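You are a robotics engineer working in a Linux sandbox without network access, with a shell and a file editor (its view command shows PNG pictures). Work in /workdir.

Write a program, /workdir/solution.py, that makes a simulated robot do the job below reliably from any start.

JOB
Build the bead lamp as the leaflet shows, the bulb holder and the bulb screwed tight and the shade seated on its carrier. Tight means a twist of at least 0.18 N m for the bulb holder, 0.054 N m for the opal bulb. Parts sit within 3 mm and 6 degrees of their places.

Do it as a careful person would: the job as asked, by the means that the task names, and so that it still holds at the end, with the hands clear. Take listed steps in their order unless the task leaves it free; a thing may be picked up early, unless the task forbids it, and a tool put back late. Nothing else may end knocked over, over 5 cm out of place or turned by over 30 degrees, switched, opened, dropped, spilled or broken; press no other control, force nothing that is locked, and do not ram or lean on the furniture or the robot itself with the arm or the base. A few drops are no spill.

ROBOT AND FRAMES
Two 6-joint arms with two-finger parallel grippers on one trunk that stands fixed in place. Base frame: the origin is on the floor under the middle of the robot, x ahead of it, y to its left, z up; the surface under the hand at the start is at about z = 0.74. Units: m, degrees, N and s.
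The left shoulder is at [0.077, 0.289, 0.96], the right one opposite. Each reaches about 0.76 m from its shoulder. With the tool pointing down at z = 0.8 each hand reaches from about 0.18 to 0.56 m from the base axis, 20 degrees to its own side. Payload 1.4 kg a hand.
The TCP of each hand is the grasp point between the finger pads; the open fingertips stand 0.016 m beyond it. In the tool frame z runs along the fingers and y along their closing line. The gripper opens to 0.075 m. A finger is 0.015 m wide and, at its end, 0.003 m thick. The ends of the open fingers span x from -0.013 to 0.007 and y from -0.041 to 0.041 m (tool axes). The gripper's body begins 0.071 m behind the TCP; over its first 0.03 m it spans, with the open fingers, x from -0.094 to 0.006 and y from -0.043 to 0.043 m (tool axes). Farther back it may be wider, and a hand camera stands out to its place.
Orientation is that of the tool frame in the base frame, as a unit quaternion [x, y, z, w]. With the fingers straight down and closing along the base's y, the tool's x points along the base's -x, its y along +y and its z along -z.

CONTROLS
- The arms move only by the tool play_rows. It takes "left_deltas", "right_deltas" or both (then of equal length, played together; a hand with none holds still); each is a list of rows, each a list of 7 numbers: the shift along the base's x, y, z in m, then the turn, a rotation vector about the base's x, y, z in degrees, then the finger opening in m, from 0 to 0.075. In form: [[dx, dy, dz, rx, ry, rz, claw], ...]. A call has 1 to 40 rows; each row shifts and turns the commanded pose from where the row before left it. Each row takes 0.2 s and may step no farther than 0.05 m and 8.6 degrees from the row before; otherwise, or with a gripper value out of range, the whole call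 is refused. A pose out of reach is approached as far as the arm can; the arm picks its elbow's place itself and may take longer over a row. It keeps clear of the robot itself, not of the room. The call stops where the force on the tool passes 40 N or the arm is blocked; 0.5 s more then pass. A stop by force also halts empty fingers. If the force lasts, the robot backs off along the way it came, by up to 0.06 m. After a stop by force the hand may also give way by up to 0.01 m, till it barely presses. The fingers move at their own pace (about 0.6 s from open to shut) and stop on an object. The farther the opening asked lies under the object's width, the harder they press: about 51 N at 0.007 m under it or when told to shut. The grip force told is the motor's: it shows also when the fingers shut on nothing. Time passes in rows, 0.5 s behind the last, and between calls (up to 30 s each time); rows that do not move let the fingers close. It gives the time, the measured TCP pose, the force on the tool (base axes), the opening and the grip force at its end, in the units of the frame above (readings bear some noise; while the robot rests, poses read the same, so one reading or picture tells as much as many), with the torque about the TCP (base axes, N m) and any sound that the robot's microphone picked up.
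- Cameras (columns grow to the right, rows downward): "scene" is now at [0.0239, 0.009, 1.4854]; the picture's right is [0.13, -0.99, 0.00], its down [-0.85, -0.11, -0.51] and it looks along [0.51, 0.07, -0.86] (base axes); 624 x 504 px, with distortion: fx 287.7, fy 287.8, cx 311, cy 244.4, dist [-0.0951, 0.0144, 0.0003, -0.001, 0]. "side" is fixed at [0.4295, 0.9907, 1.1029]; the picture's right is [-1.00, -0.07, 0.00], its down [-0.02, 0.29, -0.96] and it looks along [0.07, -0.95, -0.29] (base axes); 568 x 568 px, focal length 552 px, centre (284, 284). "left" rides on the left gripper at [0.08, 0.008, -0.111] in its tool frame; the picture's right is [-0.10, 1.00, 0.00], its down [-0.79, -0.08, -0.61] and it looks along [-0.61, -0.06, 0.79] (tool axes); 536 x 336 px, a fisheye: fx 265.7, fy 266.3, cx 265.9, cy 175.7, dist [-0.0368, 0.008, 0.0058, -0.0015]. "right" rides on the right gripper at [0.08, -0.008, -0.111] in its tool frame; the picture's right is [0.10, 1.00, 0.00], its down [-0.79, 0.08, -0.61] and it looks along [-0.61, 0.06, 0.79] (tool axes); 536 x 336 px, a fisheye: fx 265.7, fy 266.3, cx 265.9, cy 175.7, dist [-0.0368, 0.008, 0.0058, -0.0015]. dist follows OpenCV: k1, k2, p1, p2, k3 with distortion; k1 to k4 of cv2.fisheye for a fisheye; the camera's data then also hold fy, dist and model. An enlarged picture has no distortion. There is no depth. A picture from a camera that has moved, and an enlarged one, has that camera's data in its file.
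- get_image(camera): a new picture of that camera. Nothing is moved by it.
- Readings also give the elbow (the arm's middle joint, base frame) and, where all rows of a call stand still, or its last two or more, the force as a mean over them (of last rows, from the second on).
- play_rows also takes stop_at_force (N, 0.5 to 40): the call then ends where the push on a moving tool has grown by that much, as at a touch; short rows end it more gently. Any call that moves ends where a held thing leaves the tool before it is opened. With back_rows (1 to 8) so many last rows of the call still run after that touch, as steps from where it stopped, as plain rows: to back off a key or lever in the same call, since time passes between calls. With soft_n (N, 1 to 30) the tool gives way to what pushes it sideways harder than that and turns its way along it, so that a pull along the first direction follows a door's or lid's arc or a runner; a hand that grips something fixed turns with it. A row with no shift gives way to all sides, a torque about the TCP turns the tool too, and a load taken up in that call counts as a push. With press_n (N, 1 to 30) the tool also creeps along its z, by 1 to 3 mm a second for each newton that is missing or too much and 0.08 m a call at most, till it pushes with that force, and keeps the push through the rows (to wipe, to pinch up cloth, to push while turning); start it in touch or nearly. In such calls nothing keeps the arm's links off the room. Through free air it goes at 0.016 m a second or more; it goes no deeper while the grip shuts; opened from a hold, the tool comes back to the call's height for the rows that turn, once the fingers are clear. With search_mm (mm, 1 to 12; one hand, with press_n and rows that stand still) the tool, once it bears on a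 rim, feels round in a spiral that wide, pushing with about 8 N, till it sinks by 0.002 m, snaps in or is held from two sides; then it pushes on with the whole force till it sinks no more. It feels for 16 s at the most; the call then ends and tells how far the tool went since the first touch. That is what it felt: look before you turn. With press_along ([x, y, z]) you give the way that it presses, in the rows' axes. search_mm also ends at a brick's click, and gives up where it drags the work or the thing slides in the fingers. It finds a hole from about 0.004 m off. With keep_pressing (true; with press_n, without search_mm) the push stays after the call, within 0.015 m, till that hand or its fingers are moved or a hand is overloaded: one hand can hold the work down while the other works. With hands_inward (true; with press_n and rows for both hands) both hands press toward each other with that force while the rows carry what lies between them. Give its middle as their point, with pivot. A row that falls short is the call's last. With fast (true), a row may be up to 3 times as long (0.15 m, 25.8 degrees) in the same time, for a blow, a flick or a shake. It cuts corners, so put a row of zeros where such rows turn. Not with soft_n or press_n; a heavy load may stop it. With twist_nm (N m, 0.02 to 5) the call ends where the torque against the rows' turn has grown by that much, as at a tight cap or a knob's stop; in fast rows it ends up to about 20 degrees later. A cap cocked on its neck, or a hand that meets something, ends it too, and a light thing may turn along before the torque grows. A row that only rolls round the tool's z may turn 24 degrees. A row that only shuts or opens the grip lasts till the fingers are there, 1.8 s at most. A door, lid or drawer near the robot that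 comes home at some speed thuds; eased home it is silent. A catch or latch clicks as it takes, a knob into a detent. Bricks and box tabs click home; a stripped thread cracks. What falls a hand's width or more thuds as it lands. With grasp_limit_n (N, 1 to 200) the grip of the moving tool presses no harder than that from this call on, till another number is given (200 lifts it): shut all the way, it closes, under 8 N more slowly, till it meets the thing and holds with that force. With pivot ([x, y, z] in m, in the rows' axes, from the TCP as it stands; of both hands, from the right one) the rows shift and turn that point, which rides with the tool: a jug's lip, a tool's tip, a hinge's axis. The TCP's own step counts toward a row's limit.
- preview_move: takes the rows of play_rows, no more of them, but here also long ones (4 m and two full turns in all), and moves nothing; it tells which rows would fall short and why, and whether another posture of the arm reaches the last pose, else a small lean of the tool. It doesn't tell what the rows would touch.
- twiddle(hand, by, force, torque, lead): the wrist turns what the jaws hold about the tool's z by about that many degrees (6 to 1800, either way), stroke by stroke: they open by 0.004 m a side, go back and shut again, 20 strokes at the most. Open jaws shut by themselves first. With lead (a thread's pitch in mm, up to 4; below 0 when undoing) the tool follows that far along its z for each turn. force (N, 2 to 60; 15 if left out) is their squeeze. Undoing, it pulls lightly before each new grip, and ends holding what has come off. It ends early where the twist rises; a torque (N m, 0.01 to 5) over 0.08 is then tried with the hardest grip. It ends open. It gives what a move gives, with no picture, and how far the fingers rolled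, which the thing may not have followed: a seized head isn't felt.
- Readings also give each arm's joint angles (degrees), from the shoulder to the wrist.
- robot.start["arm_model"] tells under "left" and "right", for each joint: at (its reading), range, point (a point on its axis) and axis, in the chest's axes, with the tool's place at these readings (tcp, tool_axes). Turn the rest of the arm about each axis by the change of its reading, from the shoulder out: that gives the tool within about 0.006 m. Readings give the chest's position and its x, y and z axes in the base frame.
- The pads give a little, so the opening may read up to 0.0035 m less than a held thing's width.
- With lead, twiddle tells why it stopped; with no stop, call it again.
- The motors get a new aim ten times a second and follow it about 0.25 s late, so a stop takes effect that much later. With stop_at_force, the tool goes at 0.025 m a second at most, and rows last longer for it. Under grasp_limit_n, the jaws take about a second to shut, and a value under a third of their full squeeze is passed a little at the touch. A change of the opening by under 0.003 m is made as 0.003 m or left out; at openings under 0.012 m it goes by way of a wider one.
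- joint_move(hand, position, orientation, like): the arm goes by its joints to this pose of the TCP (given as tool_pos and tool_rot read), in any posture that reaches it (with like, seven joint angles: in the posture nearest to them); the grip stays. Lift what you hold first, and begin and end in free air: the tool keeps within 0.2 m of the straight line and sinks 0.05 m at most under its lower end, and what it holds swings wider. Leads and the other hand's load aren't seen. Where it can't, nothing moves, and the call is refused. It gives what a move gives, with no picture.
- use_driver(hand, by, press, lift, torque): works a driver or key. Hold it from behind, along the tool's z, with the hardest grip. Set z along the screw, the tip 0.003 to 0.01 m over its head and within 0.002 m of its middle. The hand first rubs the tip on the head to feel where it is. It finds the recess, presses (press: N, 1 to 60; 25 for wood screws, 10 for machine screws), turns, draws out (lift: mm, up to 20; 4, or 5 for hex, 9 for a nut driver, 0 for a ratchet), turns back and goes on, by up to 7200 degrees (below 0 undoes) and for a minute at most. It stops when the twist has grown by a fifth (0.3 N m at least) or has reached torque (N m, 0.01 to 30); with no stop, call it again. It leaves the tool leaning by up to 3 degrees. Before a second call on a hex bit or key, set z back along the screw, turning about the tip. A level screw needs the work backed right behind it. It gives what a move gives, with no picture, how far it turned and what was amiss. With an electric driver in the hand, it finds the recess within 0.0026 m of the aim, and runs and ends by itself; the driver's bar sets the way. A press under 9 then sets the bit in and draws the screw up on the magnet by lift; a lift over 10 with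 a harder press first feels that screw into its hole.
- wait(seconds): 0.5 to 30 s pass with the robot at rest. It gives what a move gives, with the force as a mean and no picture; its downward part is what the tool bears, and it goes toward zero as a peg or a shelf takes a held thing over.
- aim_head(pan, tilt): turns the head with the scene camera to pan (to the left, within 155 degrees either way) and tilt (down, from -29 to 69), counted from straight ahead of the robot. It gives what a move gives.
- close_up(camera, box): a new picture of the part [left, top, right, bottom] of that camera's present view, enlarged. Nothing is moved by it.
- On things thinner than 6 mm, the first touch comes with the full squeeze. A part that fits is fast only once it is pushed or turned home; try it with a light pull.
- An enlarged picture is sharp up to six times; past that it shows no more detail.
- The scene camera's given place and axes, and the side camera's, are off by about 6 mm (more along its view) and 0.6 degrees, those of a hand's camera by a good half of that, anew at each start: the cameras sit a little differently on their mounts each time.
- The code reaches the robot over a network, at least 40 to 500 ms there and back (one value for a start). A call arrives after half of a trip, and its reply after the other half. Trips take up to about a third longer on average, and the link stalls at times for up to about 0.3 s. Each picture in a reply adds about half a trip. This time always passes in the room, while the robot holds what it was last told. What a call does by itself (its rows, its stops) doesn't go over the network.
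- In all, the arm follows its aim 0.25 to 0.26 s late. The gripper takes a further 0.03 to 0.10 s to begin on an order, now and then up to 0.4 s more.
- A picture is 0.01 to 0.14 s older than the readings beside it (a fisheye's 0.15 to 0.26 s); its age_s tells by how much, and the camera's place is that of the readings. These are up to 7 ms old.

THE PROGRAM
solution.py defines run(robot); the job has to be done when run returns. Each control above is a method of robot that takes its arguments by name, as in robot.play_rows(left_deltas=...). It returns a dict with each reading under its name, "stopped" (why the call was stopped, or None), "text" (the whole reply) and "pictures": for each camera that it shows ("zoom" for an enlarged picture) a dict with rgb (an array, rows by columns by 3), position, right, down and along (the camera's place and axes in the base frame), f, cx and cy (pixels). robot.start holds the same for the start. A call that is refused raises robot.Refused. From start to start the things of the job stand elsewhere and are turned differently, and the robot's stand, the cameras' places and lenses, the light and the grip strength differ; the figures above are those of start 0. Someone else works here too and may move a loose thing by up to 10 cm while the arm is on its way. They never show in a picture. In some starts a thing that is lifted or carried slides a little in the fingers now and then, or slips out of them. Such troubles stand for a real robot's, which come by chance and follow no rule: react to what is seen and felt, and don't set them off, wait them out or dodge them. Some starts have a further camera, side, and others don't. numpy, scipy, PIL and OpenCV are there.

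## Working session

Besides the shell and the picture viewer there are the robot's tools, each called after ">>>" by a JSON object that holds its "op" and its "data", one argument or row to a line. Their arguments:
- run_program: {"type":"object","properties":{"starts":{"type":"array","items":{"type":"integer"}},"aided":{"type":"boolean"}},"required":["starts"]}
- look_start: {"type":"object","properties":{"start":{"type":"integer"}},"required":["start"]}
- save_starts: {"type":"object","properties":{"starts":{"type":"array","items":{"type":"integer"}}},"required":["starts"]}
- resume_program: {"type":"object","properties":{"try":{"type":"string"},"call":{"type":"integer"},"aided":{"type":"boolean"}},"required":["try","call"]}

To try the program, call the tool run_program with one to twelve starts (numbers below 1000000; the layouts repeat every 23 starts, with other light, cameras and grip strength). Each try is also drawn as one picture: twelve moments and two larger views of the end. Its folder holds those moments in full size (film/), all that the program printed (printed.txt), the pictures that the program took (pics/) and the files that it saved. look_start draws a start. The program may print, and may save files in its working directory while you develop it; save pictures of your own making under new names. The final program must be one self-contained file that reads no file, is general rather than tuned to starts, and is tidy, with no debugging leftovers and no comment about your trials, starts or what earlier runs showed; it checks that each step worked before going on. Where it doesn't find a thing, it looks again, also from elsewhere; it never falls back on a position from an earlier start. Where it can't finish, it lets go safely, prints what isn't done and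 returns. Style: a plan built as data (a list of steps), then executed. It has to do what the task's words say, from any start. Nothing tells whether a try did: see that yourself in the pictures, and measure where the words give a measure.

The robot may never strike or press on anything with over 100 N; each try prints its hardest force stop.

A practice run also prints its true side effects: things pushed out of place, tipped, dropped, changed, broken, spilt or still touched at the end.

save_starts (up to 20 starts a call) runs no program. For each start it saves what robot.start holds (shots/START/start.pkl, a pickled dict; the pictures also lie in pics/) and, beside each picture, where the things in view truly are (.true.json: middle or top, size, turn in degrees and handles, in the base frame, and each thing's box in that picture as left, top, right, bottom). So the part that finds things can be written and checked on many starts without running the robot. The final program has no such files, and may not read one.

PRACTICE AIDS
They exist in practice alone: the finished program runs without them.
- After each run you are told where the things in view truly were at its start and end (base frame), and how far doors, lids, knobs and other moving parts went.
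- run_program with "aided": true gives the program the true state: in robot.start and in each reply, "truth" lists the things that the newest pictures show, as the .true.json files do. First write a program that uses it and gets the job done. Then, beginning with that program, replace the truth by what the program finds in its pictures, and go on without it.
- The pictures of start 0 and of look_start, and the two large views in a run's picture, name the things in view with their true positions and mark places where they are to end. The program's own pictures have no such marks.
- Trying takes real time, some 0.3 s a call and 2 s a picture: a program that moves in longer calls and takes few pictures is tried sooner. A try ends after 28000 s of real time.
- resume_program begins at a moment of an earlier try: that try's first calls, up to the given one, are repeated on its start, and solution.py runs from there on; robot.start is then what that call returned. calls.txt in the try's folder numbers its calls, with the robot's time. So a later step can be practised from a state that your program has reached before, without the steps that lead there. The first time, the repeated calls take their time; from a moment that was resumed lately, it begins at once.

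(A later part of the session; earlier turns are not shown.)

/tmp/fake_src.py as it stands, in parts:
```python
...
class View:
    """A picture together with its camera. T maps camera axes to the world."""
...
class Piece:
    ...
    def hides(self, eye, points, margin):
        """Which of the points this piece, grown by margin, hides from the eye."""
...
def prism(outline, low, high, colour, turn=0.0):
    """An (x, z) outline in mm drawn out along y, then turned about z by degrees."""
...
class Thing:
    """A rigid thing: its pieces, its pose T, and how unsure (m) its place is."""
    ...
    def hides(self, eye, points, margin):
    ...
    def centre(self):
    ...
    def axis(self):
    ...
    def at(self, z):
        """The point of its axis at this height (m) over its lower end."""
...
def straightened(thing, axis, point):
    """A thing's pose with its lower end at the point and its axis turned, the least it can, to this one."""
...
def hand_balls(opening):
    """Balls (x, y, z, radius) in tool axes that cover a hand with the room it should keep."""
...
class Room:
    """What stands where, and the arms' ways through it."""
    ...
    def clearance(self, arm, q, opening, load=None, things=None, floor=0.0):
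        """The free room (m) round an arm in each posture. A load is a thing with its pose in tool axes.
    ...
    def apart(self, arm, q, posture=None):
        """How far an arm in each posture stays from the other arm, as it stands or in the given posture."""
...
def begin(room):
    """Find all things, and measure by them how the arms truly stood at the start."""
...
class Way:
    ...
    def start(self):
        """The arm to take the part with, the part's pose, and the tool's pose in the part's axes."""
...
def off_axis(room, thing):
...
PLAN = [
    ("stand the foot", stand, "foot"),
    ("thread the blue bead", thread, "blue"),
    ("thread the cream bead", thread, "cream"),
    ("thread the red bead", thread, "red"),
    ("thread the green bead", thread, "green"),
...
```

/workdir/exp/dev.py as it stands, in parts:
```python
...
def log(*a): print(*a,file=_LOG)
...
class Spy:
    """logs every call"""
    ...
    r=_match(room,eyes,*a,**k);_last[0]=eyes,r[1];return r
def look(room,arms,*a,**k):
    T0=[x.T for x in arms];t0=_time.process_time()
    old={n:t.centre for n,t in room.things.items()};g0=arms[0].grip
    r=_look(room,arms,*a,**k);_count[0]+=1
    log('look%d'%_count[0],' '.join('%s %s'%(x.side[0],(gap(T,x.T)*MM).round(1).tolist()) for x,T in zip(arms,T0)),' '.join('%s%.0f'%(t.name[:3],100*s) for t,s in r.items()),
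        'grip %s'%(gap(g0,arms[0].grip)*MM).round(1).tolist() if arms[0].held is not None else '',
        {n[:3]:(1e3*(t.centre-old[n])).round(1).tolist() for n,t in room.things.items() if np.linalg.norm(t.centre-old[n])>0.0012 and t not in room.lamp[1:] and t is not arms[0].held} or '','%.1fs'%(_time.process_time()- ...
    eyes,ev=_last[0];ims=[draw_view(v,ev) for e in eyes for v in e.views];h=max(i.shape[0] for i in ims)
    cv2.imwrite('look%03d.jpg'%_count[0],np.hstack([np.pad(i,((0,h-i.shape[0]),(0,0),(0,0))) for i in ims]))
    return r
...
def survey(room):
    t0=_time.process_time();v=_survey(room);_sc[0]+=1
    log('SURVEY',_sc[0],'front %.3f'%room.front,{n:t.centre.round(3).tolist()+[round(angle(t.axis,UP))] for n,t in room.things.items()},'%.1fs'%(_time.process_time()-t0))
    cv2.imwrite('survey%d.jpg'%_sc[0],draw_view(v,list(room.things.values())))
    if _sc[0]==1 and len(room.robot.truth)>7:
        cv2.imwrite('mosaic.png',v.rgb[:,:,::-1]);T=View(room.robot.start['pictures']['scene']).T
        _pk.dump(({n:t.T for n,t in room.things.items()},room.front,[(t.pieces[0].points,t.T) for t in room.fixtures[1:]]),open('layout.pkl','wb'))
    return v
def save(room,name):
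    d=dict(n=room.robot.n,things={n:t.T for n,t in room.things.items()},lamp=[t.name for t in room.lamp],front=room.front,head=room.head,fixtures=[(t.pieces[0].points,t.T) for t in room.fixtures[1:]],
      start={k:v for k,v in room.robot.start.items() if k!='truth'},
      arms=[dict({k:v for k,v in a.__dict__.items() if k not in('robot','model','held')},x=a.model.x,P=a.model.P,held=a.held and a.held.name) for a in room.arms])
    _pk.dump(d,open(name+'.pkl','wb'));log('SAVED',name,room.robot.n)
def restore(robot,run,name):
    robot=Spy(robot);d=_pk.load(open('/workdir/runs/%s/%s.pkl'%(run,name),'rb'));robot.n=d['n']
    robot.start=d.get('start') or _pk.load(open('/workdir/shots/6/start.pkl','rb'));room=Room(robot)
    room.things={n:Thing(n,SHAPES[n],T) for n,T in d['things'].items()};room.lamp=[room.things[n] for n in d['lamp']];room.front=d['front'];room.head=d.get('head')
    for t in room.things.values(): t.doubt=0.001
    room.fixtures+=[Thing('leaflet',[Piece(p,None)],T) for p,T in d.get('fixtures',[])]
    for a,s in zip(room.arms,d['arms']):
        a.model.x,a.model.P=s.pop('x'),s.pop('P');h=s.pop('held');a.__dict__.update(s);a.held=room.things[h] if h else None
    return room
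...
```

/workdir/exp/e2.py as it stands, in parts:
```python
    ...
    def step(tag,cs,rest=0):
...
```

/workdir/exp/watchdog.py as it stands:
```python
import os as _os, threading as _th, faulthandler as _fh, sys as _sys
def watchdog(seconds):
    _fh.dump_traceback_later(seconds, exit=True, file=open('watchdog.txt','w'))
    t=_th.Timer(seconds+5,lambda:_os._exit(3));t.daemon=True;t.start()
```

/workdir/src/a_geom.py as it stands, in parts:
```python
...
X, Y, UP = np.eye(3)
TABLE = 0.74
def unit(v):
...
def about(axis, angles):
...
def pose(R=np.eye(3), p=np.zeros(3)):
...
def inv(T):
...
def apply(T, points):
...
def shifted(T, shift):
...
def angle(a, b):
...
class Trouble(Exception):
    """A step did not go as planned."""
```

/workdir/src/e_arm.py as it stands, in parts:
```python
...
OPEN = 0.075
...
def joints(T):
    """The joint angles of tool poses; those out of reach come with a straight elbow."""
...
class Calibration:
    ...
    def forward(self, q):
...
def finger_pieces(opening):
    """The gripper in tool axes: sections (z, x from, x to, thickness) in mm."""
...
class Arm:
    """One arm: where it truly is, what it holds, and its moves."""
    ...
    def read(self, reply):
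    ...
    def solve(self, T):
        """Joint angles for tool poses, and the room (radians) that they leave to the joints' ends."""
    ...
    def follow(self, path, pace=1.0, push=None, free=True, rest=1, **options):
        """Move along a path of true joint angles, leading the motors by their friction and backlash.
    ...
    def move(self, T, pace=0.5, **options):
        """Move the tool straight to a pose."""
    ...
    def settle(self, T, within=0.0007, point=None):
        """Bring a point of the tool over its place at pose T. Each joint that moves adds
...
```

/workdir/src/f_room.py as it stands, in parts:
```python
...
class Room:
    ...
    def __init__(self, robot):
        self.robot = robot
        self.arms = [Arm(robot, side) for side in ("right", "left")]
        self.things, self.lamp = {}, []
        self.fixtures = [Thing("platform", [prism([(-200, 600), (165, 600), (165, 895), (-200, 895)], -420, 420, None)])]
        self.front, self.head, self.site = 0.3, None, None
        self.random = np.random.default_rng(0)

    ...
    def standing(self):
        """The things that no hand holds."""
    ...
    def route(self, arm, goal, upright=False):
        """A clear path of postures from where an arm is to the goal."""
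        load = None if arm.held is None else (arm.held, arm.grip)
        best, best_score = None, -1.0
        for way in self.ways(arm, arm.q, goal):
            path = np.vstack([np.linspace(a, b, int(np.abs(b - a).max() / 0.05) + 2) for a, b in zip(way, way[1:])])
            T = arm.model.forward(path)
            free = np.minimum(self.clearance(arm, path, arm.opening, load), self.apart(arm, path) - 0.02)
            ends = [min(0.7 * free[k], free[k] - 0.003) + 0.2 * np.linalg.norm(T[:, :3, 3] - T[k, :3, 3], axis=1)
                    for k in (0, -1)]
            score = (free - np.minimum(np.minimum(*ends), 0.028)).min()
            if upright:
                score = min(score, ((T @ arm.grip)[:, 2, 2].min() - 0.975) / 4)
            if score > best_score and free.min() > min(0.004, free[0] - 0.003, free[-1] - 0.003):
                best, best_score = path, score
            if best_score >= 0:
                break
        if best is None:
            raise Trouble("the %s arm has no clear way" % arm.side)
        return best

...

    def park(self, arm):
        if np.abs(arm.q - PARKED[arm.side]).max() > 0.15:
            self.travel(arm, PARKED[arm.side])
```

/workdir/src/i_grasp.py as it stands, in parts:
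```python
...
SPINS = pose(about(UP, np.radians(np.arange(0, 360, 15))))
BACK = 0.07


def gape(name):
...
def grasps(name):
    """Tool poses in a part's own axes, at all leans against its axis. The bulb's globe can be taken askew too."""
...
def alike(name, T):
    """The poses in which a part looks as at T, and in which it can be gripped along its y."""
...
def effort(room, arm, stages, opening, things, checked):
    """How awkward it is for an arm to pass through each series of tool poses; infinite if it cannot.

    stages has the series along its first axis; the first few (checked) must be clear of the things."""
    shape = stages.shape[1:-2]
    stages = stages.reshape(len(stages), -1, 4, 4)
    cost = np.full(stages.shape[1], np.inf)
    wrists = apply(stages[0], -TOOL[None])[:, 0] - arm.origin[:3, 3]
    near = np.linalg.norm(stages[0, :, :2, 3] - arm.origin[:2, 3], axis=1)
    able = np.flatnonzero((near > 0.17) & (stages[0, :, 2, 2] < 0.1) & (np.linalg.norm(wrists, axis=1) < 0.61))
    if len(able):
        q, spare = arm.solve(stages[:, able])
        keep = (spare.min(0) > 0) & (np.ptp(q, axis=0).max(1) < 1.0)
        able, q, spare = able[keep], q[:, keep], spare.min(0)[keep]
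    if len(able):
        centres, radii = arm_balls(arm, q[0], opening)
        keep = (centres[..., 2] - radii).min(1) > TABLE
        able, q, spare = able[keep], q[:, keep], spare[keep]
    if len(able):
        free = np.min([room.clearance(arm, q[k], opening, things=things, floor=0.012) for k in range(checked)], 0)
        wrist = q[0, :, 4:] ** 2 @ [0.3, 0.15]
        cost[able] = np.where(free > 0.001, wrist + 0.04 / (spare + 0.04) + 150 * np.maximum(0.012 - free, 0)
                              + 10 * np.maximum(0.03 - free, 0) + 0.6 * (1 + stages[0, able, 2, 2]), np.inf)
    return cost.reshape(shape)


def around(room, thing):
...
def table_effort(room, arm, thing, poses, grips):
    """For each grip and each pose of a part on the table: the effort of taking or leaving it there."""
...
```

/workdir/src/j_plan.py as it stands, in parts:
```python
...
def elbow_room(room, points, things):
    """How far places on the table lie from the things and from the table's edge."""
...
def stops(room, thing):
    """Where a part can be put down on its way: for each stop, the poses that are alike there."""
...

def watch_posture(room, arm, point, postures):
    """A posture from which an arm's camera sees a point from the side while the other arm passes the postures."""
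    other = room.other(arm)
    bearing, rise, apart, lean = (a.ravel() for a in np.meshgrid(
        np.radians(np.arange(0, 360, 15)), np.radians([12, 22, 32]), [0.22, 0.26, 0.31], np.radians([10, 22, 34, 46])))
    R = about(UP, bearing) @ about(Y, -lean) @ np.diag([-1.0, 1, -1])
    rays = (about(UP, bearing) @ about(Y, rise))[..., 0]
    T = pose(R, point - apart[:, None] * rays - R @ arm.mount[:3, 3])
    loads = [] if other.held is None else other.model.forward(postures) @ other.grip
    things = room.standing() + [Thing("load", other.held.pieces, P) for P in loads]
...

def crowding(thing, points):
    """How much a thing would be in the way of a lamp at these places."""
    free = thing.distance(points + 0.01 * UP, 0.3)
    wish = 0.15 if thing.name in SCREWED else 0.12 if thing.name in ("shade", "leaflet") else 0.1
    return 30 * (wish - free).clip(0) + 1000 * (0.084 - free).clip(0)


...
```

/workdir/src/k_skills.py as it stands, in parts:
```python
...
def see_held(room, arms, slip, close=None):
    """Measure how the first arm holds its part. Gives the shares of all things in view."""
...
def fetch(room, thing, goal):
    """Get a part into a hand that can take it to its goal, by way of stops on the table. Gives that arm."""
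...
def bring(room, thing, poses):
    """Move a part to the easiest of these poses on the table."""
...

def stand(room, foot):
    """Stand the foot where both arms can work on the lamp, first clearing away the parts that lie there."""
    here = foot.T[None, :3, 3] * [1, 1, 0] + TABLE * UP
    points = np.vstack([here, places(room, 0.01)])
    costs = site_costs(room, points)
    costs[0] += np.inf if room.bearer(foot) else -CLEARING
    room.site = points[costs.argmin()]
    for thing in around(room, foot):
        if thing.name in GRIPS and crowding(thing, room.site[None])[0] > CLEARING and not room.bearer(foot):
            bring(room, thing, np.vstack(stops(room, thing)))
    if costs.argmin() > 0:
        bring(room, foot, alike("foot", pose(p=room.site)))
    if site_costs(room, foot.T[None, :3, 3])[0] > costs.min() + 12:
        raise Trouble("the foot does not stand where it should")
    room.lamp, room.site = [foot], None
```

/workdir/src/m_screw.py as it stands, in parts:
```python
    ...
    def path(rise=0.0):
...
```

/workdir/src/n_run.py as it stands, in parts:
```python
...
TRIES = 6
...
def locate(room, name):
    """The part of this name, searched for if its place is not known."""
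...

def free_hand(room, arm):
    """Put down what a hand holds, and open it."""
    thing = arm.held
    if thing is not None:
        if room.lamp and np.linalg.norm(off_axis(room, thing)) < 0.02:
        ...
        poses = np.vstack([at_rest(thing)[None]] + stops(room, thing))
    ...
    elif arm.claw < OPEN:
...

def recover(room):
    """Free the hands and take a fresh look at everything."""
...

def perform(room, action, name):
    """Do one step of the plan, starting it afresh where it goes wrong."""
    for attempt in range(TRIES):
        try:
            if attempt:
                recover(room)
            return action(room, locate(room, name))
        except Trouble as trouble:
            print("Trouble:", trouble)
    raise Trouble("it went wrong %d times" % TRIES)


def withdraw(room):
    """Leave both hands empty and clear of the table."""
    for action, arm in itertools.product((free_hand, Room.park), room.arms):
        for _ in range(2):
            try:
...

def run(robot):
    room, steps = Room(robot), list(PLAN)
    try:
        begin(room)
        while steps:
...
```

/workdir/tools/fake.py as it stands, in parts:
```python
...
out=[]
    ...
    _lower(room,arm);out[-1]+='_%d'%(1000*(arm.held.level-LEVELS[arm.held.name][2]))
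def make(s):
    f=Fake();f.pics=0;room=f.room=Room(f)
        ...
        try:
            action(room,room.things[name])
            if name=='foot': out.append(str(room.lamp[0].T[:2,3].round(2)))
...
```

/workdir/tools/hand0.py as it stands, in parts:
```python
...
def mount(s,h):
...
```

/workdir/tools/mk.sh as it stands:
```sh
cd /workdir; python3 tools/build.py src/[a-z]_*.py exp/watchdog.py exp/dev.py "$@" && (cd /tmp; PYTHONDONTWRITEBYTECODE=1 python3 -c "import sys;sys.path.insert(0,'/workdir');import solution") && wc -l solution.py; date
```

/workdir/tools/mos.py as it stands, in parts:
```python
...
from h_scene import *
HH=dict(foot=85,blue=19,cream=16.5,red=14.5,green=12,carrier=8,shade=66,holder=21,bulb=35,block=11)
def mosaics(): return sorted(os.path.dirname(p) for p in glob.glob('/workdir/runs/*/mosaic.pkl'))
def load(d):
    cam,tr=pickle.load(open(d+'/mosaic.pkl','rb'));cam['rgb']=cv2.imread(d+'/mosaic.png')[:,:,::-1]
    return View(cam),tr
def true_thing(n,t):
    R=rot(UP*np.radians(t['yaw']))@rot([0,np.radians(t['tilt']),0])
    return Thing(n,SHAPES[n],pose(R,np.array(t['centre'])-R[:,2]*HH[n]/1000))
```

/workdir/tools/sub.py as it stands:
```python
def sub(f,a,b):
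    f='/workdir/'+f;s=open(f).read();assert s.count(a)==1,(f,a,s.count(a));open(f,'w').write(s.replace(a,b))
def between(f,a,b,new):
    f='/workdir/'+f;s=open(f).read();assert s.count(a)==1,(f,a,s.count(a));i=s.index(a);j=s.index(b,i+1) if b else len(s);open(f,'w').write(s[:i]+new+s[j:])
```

```bash
cd /workdir; (timeout 550 python3 tools/fake.py 0 1 2 3 4 5 6 7 8 9 10 11 > /tmp/a.txt 2>&1 &  timeout 550 python3 tools/fake.py 12 13 14 15 16 17 18 19 20 21 22 > /tmp/b.txt 2>&1; wait); cat /tmp/a.txt /tmp/b.txt
```

```text
0 shaR14 fooL33 [ 0.32 -0.1 ] bluR21>21_61 creR14>15_25 redL30>29_0 greL18>17_0 carL17>17_0 holL15>74 [R240/2] bulR18>89 [R234/0] shaR38>39 | 833s 256c 132p cpu11
1 fooR15 [ 0.29 -0.1 ] bluL18>18_62 creL21>21_23 redR12>12_0 greR12>12_1 carL17>17_1 holL24>65 [R240/2] bulL38>63 [R234/0] shaR39>38 | 819s 249c 127p cpu13
2 holR6 fooL33 [ 0.38 -0.11] bluR24>23_57 creL24>23_19 redL27>27_1 greR15>15_1 carL23>23_0 holR17>72 [R234/0] TROUBLE(bulb: no hand can get the bulb to its place) | 564s 177c 94p cpu9
3 fooL18 [ 0.28 -0.01] bluL12>11_63 creL15>15_25 redR21>20_0 greL15>15_1 carL8>9_1 holL38>51 [R234/0] bulR4>75 [R234/2] shaR38>39 | 811s 247c 127p cpu10
4 shaR14 fooL42 [ 0.39 -0.13] bluR15>15_61 creL29>30_18 redL30>29_1 greR27>27_1 carL26>26_0 holR21>68 [R240/2] bulR40 bulL23>47 [R228/2] shaR38>39 | 866s 271c 137p cpu13
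5 fooL18 [0.34 0.13] bluL15>15_61 creL9>9_25 redL12>12_0 greL27>27_0 carL11>12_1 holR5>83 [L240/2] bulR25>45 [L234/0] shaR50>51 | 788s 246c 127p cpu7
6 fooL21 [ 0.3  -0.11] bluR36>36_95 creL18>18_26 redL21>21_0 greR12>12_1 carL17>17_0 holL29 holL8>81 [R240/0] bulR22>49 [R240/0] shaR38>39 | 840s 259c 132p cpu15
7 fooL36 [0.39 0.05] bluL15>15_61 creL17>18_25 redL18>18_0 greL15>14_1 carL11>12_1 holR17>72 [L234/2] TROUBLE(bulb: no hand can get the bulb to its place) | 505s 163c 89p cpu4
8 fooL27 [0.38 0.03] bluL18>18_63 creL17>18_25 redL15>15_0 greR18>18_1 carL11>12_1 TROUBLE(holder: no hand can get the holder to its place) | 264s 83c 66p cpu3
9 fooL18 [0.34 0.07] bluL12>12_61 creL24>24_19 redR24>24_0 greL12>12_1 carL8>9_1 holR14 holR17>71 [L240/0] bulL51 bulL4>66 [L228/2] shaL44>44 | 851s 268c 137p cpu18
10 fooL18 [ 0.28 -0.03] bluL6 TROUBLE(blue: the right arm has no clear way) | 46s 17c 8p cpu2
11 fooL21 [ 0.29 -0.13] bluR9>8_63 creL21>20_24 redL18>18 TROUBLE(red: the right arm has no clear way) | 190s 53c 40p cpu6
12 fooL18 [ 0.33 -0.05] bluL18>18_63 creL17>17_26 redL27>26_0 greR18>18_1 carL20>21_1 holL48>42 [R234/0] bulL51 bulL4>66 [R234/2] shaR38>39 | 820s 257c 132p cpu12
13 bulR5 fooL24 [ 0.38 -0.11] bluL36>35_49 creR27>27_17 redL24>23_0 TROUBLE(green: no hand can get the green to its place) | 206s 66c 46p cpu5
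14 fooL18 [0.34 0.1 ] bluL9>9_63 creL14>15_25 redL12>12_0 greL36>36_1 carL8>8_1 holR51>39 [L246/5] bulL46>28 [L234/2] shaL41>41 | 801s 248c 127p cpu8
15 [ 0.3  -0.12] bluL21>20_62 creL21>20_24 redL21 TROUBLE(red: the right arm has no clear way) | 122s 34c 27p cpu6
16 holR2 fooL27 [ 0.34 -0.09] bluR18>18_63 creR11>12_25 redL18>18_1 greR12>12_1 carL17>17_1 holR2>86 [R240/2] bulL53>49 [R234/2] shaR38>38 | 858s 262c 132p cpu15
17 [ 0.29 -0.12] bluR12>12_62 creR15>15_26 redR29>29_1 greR12>12_0 carL18>17_1 holL3>87 [R240/0] bulR46>28 [R240/0] shaR38>39 | 782s 239c 122p cpu10
18 bluL3 fooL18 [0.33 0.09] bluL8>9_63 creL20>21_23 redL6>6_0 greL18>18_1 carL5>6_1 holR38>50 [L240/0] bulL52 bulR25>44 [L234/2] shaR44>45 | 865s 270c 137p cpu16
19 holR3 fooL21 [0.3  0.02] bluR15>15_61 creL6>6_27 redL12>12_0 greL15>15_1 carL5>6_1 holR30>60 [R234/0] bulR9>79 [L234/2] shaL36>36 | 819s 257c 132p cpu10
20 bulR4 fooL21 [ 0.29 -0.12] bluR11>12_61 creL21>21_22 redL24>24_0 greL21 TROUBLE(green: the right arm has no clear way) | 244s 74c 49p cpu11
21 fooL15 [0.28 0.15] bluL12>12_61 creL0>0_27 redL21>20_0 greL12>12_1 carL5>6_1 TROUBLE(holder: no hand can get the holder to its place) | 259s 81c 66p cpu4
22 redL6 fooL18 [0.33 0.06] bluL9>9_63 creL32>33_15 redL9>8_0 greL12>12_1 carL5>6_1 holR14>74 [L234/0] bulL46>28 [L234/2] shaR44>45 | 816s 256c 132p cpu11
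```

```bash
cd /workdir; TB=1 timeout 100 python3 tools/fake.py 10 15 2>&1 | grep -E "line|^[0-9]" | cut -c1-150; cat > /tmp/t.py <<'E'
import sys;sys.path.insert(0,'/workdir/tools')
from fake import *
for s,n in ((2,'bulb'),(7,'bulb'),(8,'holder'),(13,'green'),(21,'holder'),(8,'bulb'),(4,'bulb'),(14,'green'),(13,'blue')):
    room=make(s);t=room.things[n];al=dict(room.things);print(s,n,t.centre.round(3),t.axis.round(2),end=' ')
    def best():
        c=np.array([table_effort(room,a,t,alike(n,t.T),grasps(n)) for a in room.arms]);i=np.unravel_index(c.argmin(),c.shape)
        return '%s%d %.1f'%('RL'[i[0]],angle((alike(n,t.T)[i[2]]@grasps(n)[i[1]])[:3,2],-UP),c.min())
    print('all',best(),end=' | ');del room.things['foot'];print('nofoot',best(),end=' | ')
    room.things={k:v for k,v in al.items() if k in(n,'block')};print('block',best(),end=' | ')
    room.things={n:t};print('alone',best())
E
python3 /tmp/t.py
```

```text
  File "/workdir/tools/fake.py", line 53, in <module>
  File "/tmp/fake_src.py", line 1886, in thread
  File "/tmp/fake_src.py", line 1820, in hover
  File "/workdir/tools/fake.py", line 39, in call_watcher
  File "/tmp/fake_src.py", line 1809, in call_watcher
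  File "/tmp/fake_src.py", line 978, in travel
  File "/tmp/fake_src.py", line 973, in route
10 fooL18 [ 0.28 -0.03] bluL6 TROUBLE(blue: the right arm has no clear way) | 46s 17c 8p cpu2
  File "/workdir/tools/fake.py", line 53, in <module>
  File "/tmp/fake_src.py", line 1886, in thread
  File "/tmp/fake_src.py", line 1820, in hover
  File "/workdir/tools/fake.py", line 39, in call_watcher
  File "/tmp/fake_src.py", line 1809, in call_watcher
  File "/tmp/fake_src.py", line 978, in travel
  File "/tmp/fake_src.py", line 973, in route
15 [ 0.3  -0.12] bluL21>20_62 creL21>20_24 redL21 TROUBLE(red: the right arm has no clear way) | 122s 34c 27p cpu7
2 bulb [ 0.738 -0.122  0.758] [ 0.94 -0.11  0.33] all R154 inf | nofoot R154 inf | block R154 inf | alone R154 inf
7 bulb [ 0.75  -0.091  0.758] [-0.25  0.91  0.33] all R154 inf | nofoot R154 inf | block R154 inf | alone R154 inf
8 holder [ 0.685 -0.347  0.753] [-0.63 -0.77  0.  ] all R135 inf | nofoot R135 inf | block R135 inf | alone R135 inf
13 green [0.714 0.006 0.752] [-0. -0.  1.] all R134 inf | nofoot R134 inf | block R134 inf | alone R134 inf
21 holder [0.592 0.018 0.753] [0.11 0.99 0.01] all R135 inf | nofoot R135 inf | block R135 inf | alone R135 inf
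8 bulb [ 0.691 -0.115  0.758] [-0.67 -0.66  0.33] all R40 0.5 | nofoot R40 0.5 | block R40 0.5 | alone R46 0.4
4 bulb [ 0.669 -0.171  0.758] [0.33 0.89 0.33] all R40 0.5 | nofoot R40 0.5 | block R40 0.4 | alone R40 0.4
14 green [0.68  0.231 0.752] [-0.  0.  1.] all L39 0.4 | nofoot L39 0.4 | block L39 0.4 | alone L39 0.4
13 blue [0.641 0.113 0.759] [-0.  0.  1.] all L36 0.3 | nofoot L36 0.3 | block L36 0.3 | alone L36 0.3
```

```bash
cd /workdir; cat > /tmp/t.py <<'E'
import sys;sys.path.insert(0,'/workdir/tools')
from fake import *
st=pickle.load(open('/workdir/shots/0/start.pkl','rb'));print(st['arm_model']['right']['range'],st['arm_model']['right']['at'],st['right_joint angles'])
room=make(0);arm=room.arms[0];print(np.degrees(joints(inv(arm.origin)@Arm(room.robot,'right').reading)).round(1),arm.origin[:3,3])
def env(h,width,extra,depth,tiltmax):
    l,f,b=(a.ravel() for a in np.meshgrid(np.radians(np.arange(30,85,1.5)),np.radians(np.arange(0,115,5)),np.radians(np.arange(-60,61,10))))
    R=about(UP,b)@about(Y,-l)@np.diag([-1.,1,-1])@about(UP,f)
    balls=hand_balls(width+extra);best=None
    T=pose(R,np.array([0,0,TABLE+h])-R[:,:,2]*depth)
    ok=((apply(T,balls[:,:3])[...,2]-balls[:,3]).min(1)>TABLE+0.001)&(np.abs(R[:,2,1])<=np.sin(np.radians(tiltmax))+1e-6)
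    for r in np.arange(0.62,0.80,0.002):
        q,sp=arm.solve(shifted(T[ok],[arm.origin[0,3]+r,arm.origin[1,3],0]))
        if sp.max()>0: i=sp.argmax();best=(round(r,3),np.degrees([l[ok][i],f[ok][i],b[ok][i]]).round(),np.degrees(q[i]).round())
    return best
for h,w in((0.0224,0.0448),(0.012,0.0396),(0.016,0.0396)):
  for extra,depth,tm in((0.028,0.003,0),(0.028,0.010,0),(0.014,0.010,15),(0.014,0.010,30),(0.014,0.010,45)):
    print(h,extra,depth,tm,env(h,w,extra,depth,tm))
print('tip',env(0.024,0,0,0.016,0),env(0.024,0,0,0.016,90),env(0.04,0.02,0,0.016,0),env(0.04,0,0,0.016,90),env(0.008,0,0,0.016,90))
E
python3 /tmp/t.py
```

```text
[[-148.0, 173.0], [-88.0, 118.0], [0.0, 0.0], [2.0, 175.0], [-88.0, 88.0], [2.0, 178.0], [-118.0, 118.0]] [27.34, 9.83, 0.0, 85.96, 84.09, 89.55, 27.24] [27.3, 9.8, 0.0, 86.0, 84.1, 89.6, 27.2]
[27.3  9.9 -4.1 84.1  0.5 27.2] [ 0.05988    -0.29992398  0.96      ]
0.0224 0.028 0.003 0 (np.float64(0.7), array([53.,  0.,  0.]), array([  0.,  86., -65.,  17.,  -0.,   0.]))
0.0224 0.028 0.01 0 (np.float64(0.71), array([54.,  0.,  0.]), array([  0.,  86., -65.,  15.,  -0.,   0.]))
0.0224 0.014 0.01 15 (np.float64(0.71), array([54., 15.,  0.]), array([ -1.,  85., -63.,  14.,   1.,  14.]))
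0.0224 0.014 0.01 30 (np.float64(0.724), array([ 57.,  30., -10.]), array([  0.,  88., -66.,  11.,  -8.,  36.]))
0.0224 0.014 0.01 45 (np.float64(0.724), array([ 57.,  30., -10.]), array([  0.,  88., -66.,  11.,  -8.,  36.]))Traceback (most recent call last):
  File "/tmp/t.py", line 17, in <module>
    print(h,extra,depth,tm,env(h,w,extra,depth,tm))
                           ~~~^^^^^^^^^^^^^^^^^^^^
  File "/tmp/t.py", line 13, in env
    if sp.max()>0: i=sp.argmax();best=(round(r,3),np.degrees([l[ok][i],f[ok][i],b[ok][i]]).round(),np.degrees(q[i]).round())
       ~~~~~~^^
    return umr_maximum(a, axis, None, out, keepdims, initial, where)
ValueError: zero-size array to reduction operation maximum which has no identity
```

```bash
cd /workdir; sed -i 's/if sp.max()>0:/if len(sp) and sp.max()>0:/; s/best=(round(r,3)/best=(float(round(r,3))/; s/^for h,w in .*/for h,w in ((0.0135,0.0396),(0.017,0.0396)):/; s/^st=pickle.*//; s/;print(np.degrees(joints.*//' /tmp/t.py; python3 /tmp/t.py | sed 's/array//g'
```

```text
0.0224 0.028 0.003 0 (0.7, ([53.,  0.,  0.]), ([  0.,  86., -65.,  17.,  -0.,   0.]))
0.0224 0.028 0.01 0 (0.71, ([54.,  0.,  0.]), ([  0.,  86., -65.,  15.,  -0.,   0.]))
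0.0224 0.014 0.01 15 (0.71, ([54., 15.,  0.]), ([ -1.,  85., -63.,  14.,   1.,  14.]))
0.0224 0.014 0.01 30 (0.724, ([ 57.,  30., -10.]), ([  0.,  88., -66.,  11.,  -8.,  36.]))
0.0224 0.014 0.01 45 (0.724, ([ 57.,  30., -10.]), ([  0.,  88., -66.,  11.,  -8.,  36.]))
0.012 0.028 0.003 0 None
0.012 0.028 0.01 0 (0.7, ([51.,  0.,  0.]), ([  0.,  86., -64.,  17.,  -0.,   0.]))
0.012 0.014 0.01 15 (0.7, ([51.,  5.,  0.]), ([ -0.,  86., -64.,  17.,   0.,   5.]))
0.012 0.014 0.01 30 (0.7, ([51.,  5.,  0.]), ([ -0.,  86., -64.,  17.,   0.,   5.]))
0.012 0.014 0.01 45 (0.7, ([51.,  5.,  0.]), ([ -0.,  86., -64.,  17.,   0.,   5.]))
0.016 0.028 0.003 0 (0.694, ([51.,  0.,  0.]), ([  0.,  85., -63.,  17.,  -0.,   0.]))
0.016 0.028 0.01 0 (0.704, ([53.,  0.,  0.]), ([  0.,  85., -62.,  15.,   0.,  -0.]))
0.016 0.014 0.01 15 (0.706, ([53., 15.,  0.]), ([ -1.,  86., -65.,  16.,   1.,  14.]))
0.016 0.014 0.01 30 (0.706, ([53., 15.,  0.]), ([ -1.,  86., -65.,  16.,   1.,  14.]))
0.016 0.014 0.01 45 (0.706, ([53., 15.,  0.]), ([ -1.,  86., -65.,  16.,   1.,  14.]))
tip (0.72, ([56.,  0.,  0.]), ([  0.,  86., -65.,  14.,   0.,  -0.])) (0.768, ([ 75.,  75., -10.]), ([ -1.,  97., -63., -19.,  -9.,  77.])) (0.738, ([62.,  0.,  0.]), ([  0.,  87., -66.,   7.,   0.,  -0.])) (0.774, ([ 80.,  70., -10.]), ([ -1.,  98., -66., -22.,  -9.,  72.])) (0.758, ([ 64.,  85., -10.]), ([ -1.,  95., -63.,  -6.,  -8.,  89.]))
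```

```bash
cd /workdir; cat > /tmp/t.py <<'E'
import sys;sys.path.insert(0,'/workdir/tools')
import fake
from fake import *
_wp=fake.watch_posture
def wp(room,arm,point,postures):
    q=_wp(room,arm,point,postures)
    if q is not None:
        path=np.linspace(arm.q,q,12)
        print(arm.side,np.degrees(q).round(),'tcp',(arm.model.forward(q)[:3,3]-point).round(3),'lean',round(angle(arm.model.forward(q)[:3,2],-UP)),'clear',(1e3*room.clearance(arm,path,OPEN)).round(),'apart',(1e3*room.apart(arm,path)).round()[-6:])
    return q
fake.watch_posture=wp
for s in (10,15):
    room=make(s)
    try:
        for w,a,n in PLAN: a(room,room.things[n])
    except Trouble as e: print(e)
E
python3 /tmp/t.py
```

```text
right [ 87. -14.  40.  46. -43.  64.] tcp [-0.117 -0.023  0.035] lean 46 clear [45. 45. 45. 45. 45. 45. 45. 45. 45. 24. 32. 34.] apart [ 22. -10. -23. -25.  12.  49.]
the right arm has no clear way
right [ 73. -41.  55.  46. -37.  48.] tcp [-0.117 -0.023  0.035] lean 46 clear [45. 45. 45. 45. 45. 45. 45. 45. 45. 45. 35. 34.] apart [ 16.  -3. -12.  -3.  20.  41.]
right [ 73. -41.  55.  46. -37.  48.] tcp [-0.117 -0.023  0.035] lean 46 clear [45. 45. 45. 45. 45. 45. 45. 45. 45. 45. 35. 34.] apart [ 16.  -2. -12.  -3.  19.  40.]
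right [ 73. -41.  55.  46. -37.  48.] tcp [-0.117 -0.023  0.035] lean 46 clear [45. 45. 45. 45. 45. 45. 45. 45. 45. 45. 35. 34.] apart [ 17.  -2. -12.  -3.  19.  40.]
the right arm has no clear way
```

```bash
cd /workdir; ls runs/023_start35/film | head -20 | tr '\n' ' '; rm -f view/a.png; python3 tools/mont.py view/a.png 2 0.8 start0/pics/000_side.png $(ls runs/023_start35/film/* | sed -n '7p')
```

```text
00_0s.png 01_7s.png 02_7s.png 03_16s.png 04_18s.png 05_18s.png 06_37s.png 07_37s.png 08_46s.png 09_51s.png 10_51s.png 11_51s.png 
```

View /workdir/view/a.png

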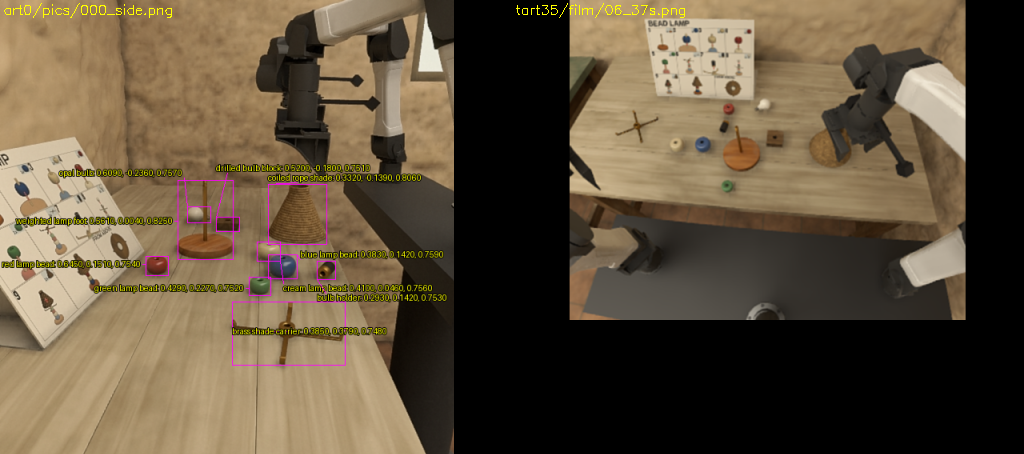

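```bash
cd /workdir; python3 - <<'E'
import sys;sys.path.insert(0,'tools')
from sub import *
sub('src/f_room.py','''        self.fixtures = [Thing("platform", [prism([(-200, 600), (165, 600), (165, 895), (-200, 895)], -420, 420, None)])]
''','''        self.fixtures = [Thing("trunk", [prism([(-200, 600), (165, 600), (165, 895), (-200, 895)], -420, 420, None),
                                         prism([(-200, 895), (30, 895), (30, 1600), (-200, 1600)], -60, 60, None)])]
''')
between('src/j_plan.py','def watch_posture(','def crowding','''def watch_path(room, arm, point, postures):
    """A path to where an arm's camera sees a point from the side while the other arm passes the postures, or None."""
    other = room.other(arm)
    bearing, rise, apart, lean = (a.ravel() for a in np.meshgrid(
        np.radians(np.arange(0, 360, 15)), np.radians([12, 22, 32]), [0.22, 0.26, 0.31], np.radians([10, 22, 34, 46])))
    R = about(UP, bearing) @ about(Y, -lean) @ np.diag([-1.0, 1, -1])
    rays = (about(UP, bearing) @ about(Y, rise))[..., 0]
    T = pose(R, point - apart[:, None] * rays - R @ arm.mount[:3, 3])
    loads = [] if other.held is None else other.model.forward(postures) @ other.grip
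    things = room.standing() + [Thing("load", other.held.pieces, P) for P in loads]
    cost = effort(room, arm, T[None], OPEN, things, 1)
    able = np.flatnonzero(np.isfinite(cost))
    if not len(able):
        return None
    T, rays, q = T[able], rays[able], arm.solve(T[able])[0]
    seen = apply(inv(T @ arm.mount), point[None])[:, 0]
    below = np.degrees(np.arctan2(seen[:, 1], seen[:, 2]))
    theirs = (other.model.forward(postures[0]) @ other.mount)[:3, 3] - point
    across = np.abs(np.cross(unit(rays * [1, 1, 0]), unit(theirs * [1, 1, 0]))[:, 2])
    free = np.min([room.apart(arm, q, p) for p in postures] + [room.clearance(arm, q, OPEN, None, things) + 0.01], 0)
    passing = np.min([room.apart(arm, q + t * (arm.q - q)) for t in (0.15, 0.3, 0.45)], 0)
    cost = cost[able] + 4 * (1 - across) + 12 * apart[able] + rise[able] + 0.2 * np.maximum(np.abs(below + 4) - 14, 0)
    cost += np.where(free < 0.03, np.inf, 60 * (0.06 - free).clip(0)) + 100 * (0.04 - passing).clip(0)
    cost += 0.3 * np.abs(q - arm.q).max(1)
    hiding = [Thing("hand", finger_pieces(other.opening), other.model.forward(postures[0]))]
    hiding += [thing for thing in room.standing() if thing not in room.lamp]
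    for i in np.argsort(cost)[:min(40, np.isfinite(cost).sum())]:
        eye, front = (T[i] @ arm.mount)[:3, 3], point - 0.02 * rays[i] - [[0, 0, 0], [0, 0, 0.02]]
        if not any(thing.hides(eye, front, 0.002).any() for thing in hiding):
            return room.route(arm, q[i])
    return None


''')
between('src/f_room.py','''        if best is None:
            raise Trouble("the %s arm has no clear way"''','    def park','''        return best

    def travel(self, arm, goal, pace=1.0, upright=False):
        """Take an arm to a posture, round whatever is in its way."""
        path = self.route(arm, goal, upright)
        if path is None:
            raise Trouble("the %s arm has no clear way" % arm.side)
        stopped = arm.follow(path, pace)
        if stopped:
            raise Trouble("the %s arm was stopped on its way: %s" % (arm.side, stopped))

''')
sub('src/f_room.py','to the goal."""','to the goal, or None."""')
s=open('src/j_plan.py').read()
s=s.replace('def watch_path(','def watch_posture(').replace('"""A path to where an arm\'s camera sees a point from the side while the other arm passes the postures, or None."""','"""A posture from which an arm\'s camera sees a point from the side while the other arm passes the postures."""').replace('return room.route(arm, q[i])','return None if room.route(arm, q[i]) is None else q[i]')
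open('src/j_plan.py','w').write(s)
sub('src/i_grasp.py','keep = (spare.min(0) > 0) & (np.ptp','keep = (spare.min(0) > 0) & (q[..., 2].min(0) > STRETCHED) & (np.ptp')
sub('src/i_grasp.py','BACK = 0.07\n','BACK = 0.07\nSTRETCHED = math.radians(-56)\n')
sub('src/k_skills.py','''def stand(room''','''def graspable(room, thing):
    poses, grips = alike(thing.name, thing.T), grasps(thing.name)
    return any(np.isfinite(table_effort(room, arm, thing, poses, grips)).any() for arm in room.arms)


def rake(room, thing, shade):
    """Draw a part that is out of reach nearer, with the shade put over it like a cup."""
    others = [other for other in around(room, thing) if other is not shade]
    ways = np.vstack([length * SPINS[:, :3, 0] for length in (0.08, 0.11, 0.14, 0.18)])
    starts = thing.centre * [1, 1, 0] + TABLE * UP + (0.062 - thing.radius) * unit(ways)
    ends = starts + ways - 0.045 * unit(ways)
    free = np.min([elbow_room(room, starts + t * ways, others) for t in np.linspace(0, 1, 6)], 0)
    reach = np.min([np.linalg.norm(ends[:, :2] - arm.origin[:2, 3], axis=1) for arm in room.arms], 0)
    best = np.argmin(reach.clip(0.5) + 0.3 * np.linalg.norm(ways, axis=1) + 5 * (0.1 - free).clip(0))
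    start, end = starts[best], starts[best] + ways[best]
    if free[best] < 0.082:
        raise Trouble("the %s is out of the hands' reach" % thing.name)

    def goal(arm, grips):
        T = np.array([pose(p=point) @ SPINS @ grips[:, None] for point in (start, end)])
        return effort(room, arm, np.vstack([T, shifted(T, 0.07 * UP)]), OPEN, others, 2)

    arm = fetch(room, shade, goal)
    P = pose(p=start + 0.07 * UP) @ SPINS[goal(arm, inv(arm.grip)[None]).argmin()]
    room.travel(arm, arm.solve(P @ inv(arm.grip))[0])
    see_held(room, [arm], 0.003)
    for point in (start + 0.006 * UP, end + 0.006 * UP, end + 0.07 * UP):
        T = straightened(shade, UP, point) @ inv(arm.grip)
        arm.move(T, 0.2, rest=3)
        arm.settle(T, 0.002, shade.at(0))
        thing.T, thing.doubt = shifted(thing.T, (shade.at(0) - 0.045 * unit(end - start) - thing.centre) * [1, 1, 0]), 0.0
    poses = np.vstack(stops(room, shade))
    bring(room, shade, poses[np.linalg.norm(poses[:, :3, 3] - thing.centre, axis=1) > 0.2])
    del room.things[thing.name]


def stand(room''')
sub('src/k_skills.py',''', thing.doubt = shifted(thing.T, (shade.at(0) - 0.045 * unit(end - start) - thing.centre) * [1, 1, 0]), 0.0
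''',''' = shifted(thing.T, (shade.at(0) - 0.045 * unit(end - start) - thing.centre) * [1, 1, 0])
''')
sub('src/n_run.py','''def free_hand(''','''def within_reach(room, name):
    """The part of this name, drawn nearer if no hand can get at it."""
    for _ in range(2):
        thing = locate(room, name)
        if name in ("foot", "carrier", "shade") or thing in room.lamp or graspable(room, thing):
            break
        rake(room, thing, locate(room, "shade"))
    return locate(room, name)


def free_hand(''')
sub('src/n_run.py','action(room, locate(room, name))','action(room, within_reach(room, name))')
sub('tools/fake.py','action(room,room.things[name])','action(room,within_reach(room,name))')
sub('tools/fake.py','def make(s)','''_rake=rake
def rake(room,t,sh):
    out.append('RAKE');_rake(room,t,sh);room.things[t.name]=t;out.append(str(t.centre[:2].round(2)))
def make(s)''')
E
(timeout 550 python3 tools/fake.py 2 7 8 10 11 4 > /tmp/a.txt 2>&1 &  timeout 550 python3 tools/fake.py 13 15 20 21 14 > /tmp/b.txt 2>&1; wait); cat /tmp/a.txt /tmp/b.txt
```

```text
2 holR6 fooL33 [ 0.38 -0.11] bluR24>23_57 creL24>23_19 redL27>27_1 greR15>15_1 carL23>23_0 holR17>72 [R234/0] RAKE shaR59 [ 0.7  -0.28] bulR43 bulR4>66 [R234/2] shaR50>51 | 900s 282c 143p cpu18
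7 fooL36 [0.39 0.05] bluL15>15_61 creL17>18_25 redL18>18_0 greL15>14_1 carL11>12_1 holR17>72 [L234/2] RAKE shaR62 [ 0.71 -0.25] RAKE shaR53 [ 0.57 -0.33] bulR25>44 [L150/17] shaL38>38 | 868s 277c 142p cpu11
8 fooL27 [0.38 0.03] bluL18>18_63 creL17>18_25 redL15>15_0 greR18>18_1 carL11>12_1 RAKE shaR44 shaL42 [ 0.56 -0.31] holR50>38 [L228/2] bulR40>33 [L150/17] shaL42>42 | 884s 277c 141p cpu12
10 fooL18 [ 0.28 -0.03] bluL6>6_65 creL29>30_17 redR18>18_0 greL30>30_1 carL8>8_1 holL11 holL21>68 [R240/0] bulR16>54 [R228/2] shaR38>39 | 816s 257c 132p cpu15
11 fooL21 [ 0.29 -0.13] bluR9>8_63 creL21>20_24 redL18>18_0 greL18>17_0 carL17>18_2 holR39>51 [R246/2] bulR34 bulL25>46 [R246/2] shaR35>35 | 838s 256c 132p cpu12
4 shaR14 fooL42 [ 0.39 -0.13] bluR15>15_61 creL29>30_18 redL30>29_1 greR27>27_1 carL26>26_0 holR21>68 [R240/2] bulR40 bulL23>47 [R228/2] shaR38>39 | 866s 271c 137p cpu13
13 bulR5 fooL24 [ 0.38 -0.11] bluL36>35_49 creR27>27_17 redL24>23_0 RAKE shaR62 [0.54 0.05] greL27>27_0 carL23>24_0 holL8>80 [R234/0] bulR28>43 [R186/5] shaR51>51 | 872s 272c 139p cpu11
15 [ 0.3  -0.12] bluL21>20_62 creL21>20_24 redL21>21_1 greR24>23_0 carL17>18_0 holL38 holL8>80 [R246/2] bulL21>92 [R234/0] shaR39>38 | 811s 249c 127p cpu15
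20 bulR4 fooL21 [ 0.29 -0.12] bluR11>12_61 creL21>21_22 redL24>24_0 greL21>21_0 carL17>18_0 holR24>66 [R240/0] bulR35>38 [R240/0] shaR38>39 | 829s 256c 132p cpu12
21 fooL15 [0.28 0.15] bluL12>12_61 creL0>0_27 redL21>20_0 greL12>12_1 carL5>6_1 RAKE shaR38 [ 0.59 -0.11] holR36 holR14>74 [L240/0] bulR16>54 [L240/0] shaR47>48 | 863s 270c 138p cpu15
14 fooL18 [0.34 0.1 ] bluL9>9_63 creL14>15_25 redL12>12_0 greL36>36_1 carL8>8_1 holR51>39 [L246/5] bulL46>28 [L234/2] shaL41>41 | 800s 247c 127p cpu10
```

```bash
cd /workdir; python3 - <<'E'
import sys;sys.path.insert(0,'tools')
from sub import *
sub('src/n_run.py','''        except Trouble as trouble:
            print("Trouble:", trouble)
    raise''','''        except Exception as trouble:
            report(trouble)
    raise''')
sub('src/n_run.py','''            except Trouble as trouble:
                print("Trouble:", trouble)
''','''            except Exception as trouble:
                report(trouble)
''')
sub('src/n_run.py','''def perform(''','''def report(trouble):
    print("Trouble: %s." % trouble)


def perform(''')
between('src/n_run.py','def run(robot)',None,'''def execute(room, steps):
    for number, (_, action, name) in enumerate(steps):
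        if not perform(room, action, name):
            print("Given up. Not done: %s." % ", ".join(step[0] for step in steps[number:]))
            break
    else:
        print("The lamp is built.")
    withdraw(room)


def run(robot):
    execute(Room(robot), PLAN)
''')
between('src/n_run.py','def perform(','def withdraw','''def perform(room, action, name):
    """Do one step of the plan, starting it afresh where it goes wrong. Gives whether it is done."""
    for attempt in range(TRIES):
        try:
            if room.head is None:
                begin(room)
            elif attempt:
                recover(room)
            action(room, within_reach(room, name))
            return True
        except Exception as trouble:
            report(trouble)
    return False


''')
s=open('exp/dev.py').read()
s=s.replace("""'%.1fs'%(_time.process_time()-t0))
    eyes,ev""","""'%.1fs'%(_time.process_time()-t0),true_note(room,arms[0]))
    eyes,ev""")
s=s.replace("def look(room,arms,*a,**k):","""HH=dict(foot=85,blue=19,cream=16.5,red=14.5,green=12,carrier=8,shade=66,holder=21,bulb=35,block=11)
def true_note(room,arm):
    t=arm.held or (room.lamp[-1] if room.lamp else None);tr=room.robot.truth
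    if t is None or not room.lamp or np.linalg.norm(off_axis(room,t))>0.03: return ''
    s='| %s off %s lev %.1f tilt %.1f'%(t.name[:3],(1e3*off_axis(room,t)[:2]).round(1).tolist(),1e3*t.level,angle(t.axis,UP))
    if t.name in tr and 'foot' in tr:
        d=1e3*(np.array(tr[t.name]['centre'])-tr['foot']['centre']);e=1e3*(t.at(HH[t.name]/1e3)-room.lamp[0].at(0.085))
        s+=' ERR %s tilt %s yaw %s/%s ft %s'%((e-d).round(1).tolist(),tr[t.name].get('tilt'),tr[t.name].get('yaw'),tr['foot'].get('yaw'),tr['foot'].get('tilt'))
    return s
def look(room,arms,*a,**k):""")
s=s.replace("""    if _sc[0]==1 and len(room.robot.truth)>7:
        cv2.imwrite('mosaic.png',v.rgb[:,:,::-1]);T=View(room.robot.start['pictures']['scene']).T
        _pk.dump(({n:t.T for n,t in room.things.items()},room.front,[(t.pieces[0].points,t.T) for t in room.fixtures[1:]]),open('layout.pkl','wb'))
""","")
s=s.replace("x=a.model.x,P=a.model.P,","x=a.model.x,P=a.model.P,").replace("start={k:v for k,v in room.robot.start.items() if k!='truth'},","start={k:v for k,v in room.robot.start.items() if k!='truth'} if name in('foot',) else None,")
s=s.replace("robot.start=d.get('start') or _pk.load(open('/workdir/shots/6/start.pkl','rb'))","robot.start=d.get('start') or _pk.load(open('/workdir/shots/6/start.pkl','rb'))")
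s+='''
import traceback as _tb
def report(e):
    tb=_tb.extract_tb(e.__traceback__)
    msg='TROUBLE t=%.0f %s%s @ %s'%(_room[0].robot.last.get('t',0),'' if isinstance(e,Trouble) else type(e).__name__+' ',str(e)[:150],'>'.join(f.name for f in tb[1:] if not f.name.startswith('_')))
    log(msg);print(msg[:110])
    if not isinstance(e,Trouble): log(''.join(_tb.format_exception(e)))
_room=[None];_perform=perform;_t0=_time.time()
def perform(room,action,name):
    _room[0]=room;save(room,name);t=room.robot.last.get('t',0);r=_perform(room,action,name)
    log('STEP',name,r,'t=%.0f dt=%.0f real=%.0f cpu=%.0f'%(room.robot.last.get('t',0),room.robot.last.get('t',0)-t,_time.time()-_t0,_time.process_time()));return r
def _traced(f):
    def _g(*a,**k):
        log('>>',f.__name__,*[x.name if isinstance(x,Thing) else x.side if isinstance(x,Arm) else '' for x in a]);return f(*a,**k)
    return _g
for _n in 'take put_down rake enter align lower recover search_lamp search_table free_hand call_watcher seen_on_lamp'.split(): globals()[_n]=_traced(globals()[_n])
_stroke=stroke
def stroke(arm,thing,path,twists):
    n=len(twists);r=_stroke(arm,thing,path,twists);log('STROKE',thing.name,len(path),r,twists[n:]);return r
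'''
open('exp/dev.py','w').write(s)
open('exp/full.py','w').write('''def run(robot):
    watchdog(5000)
    execute(Room(Spy(robot)),PLAN)
''')
E
sh tools/mk.sh exp/full.py
```

```text
2288 solution.py
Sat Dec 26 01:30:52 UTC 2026
```

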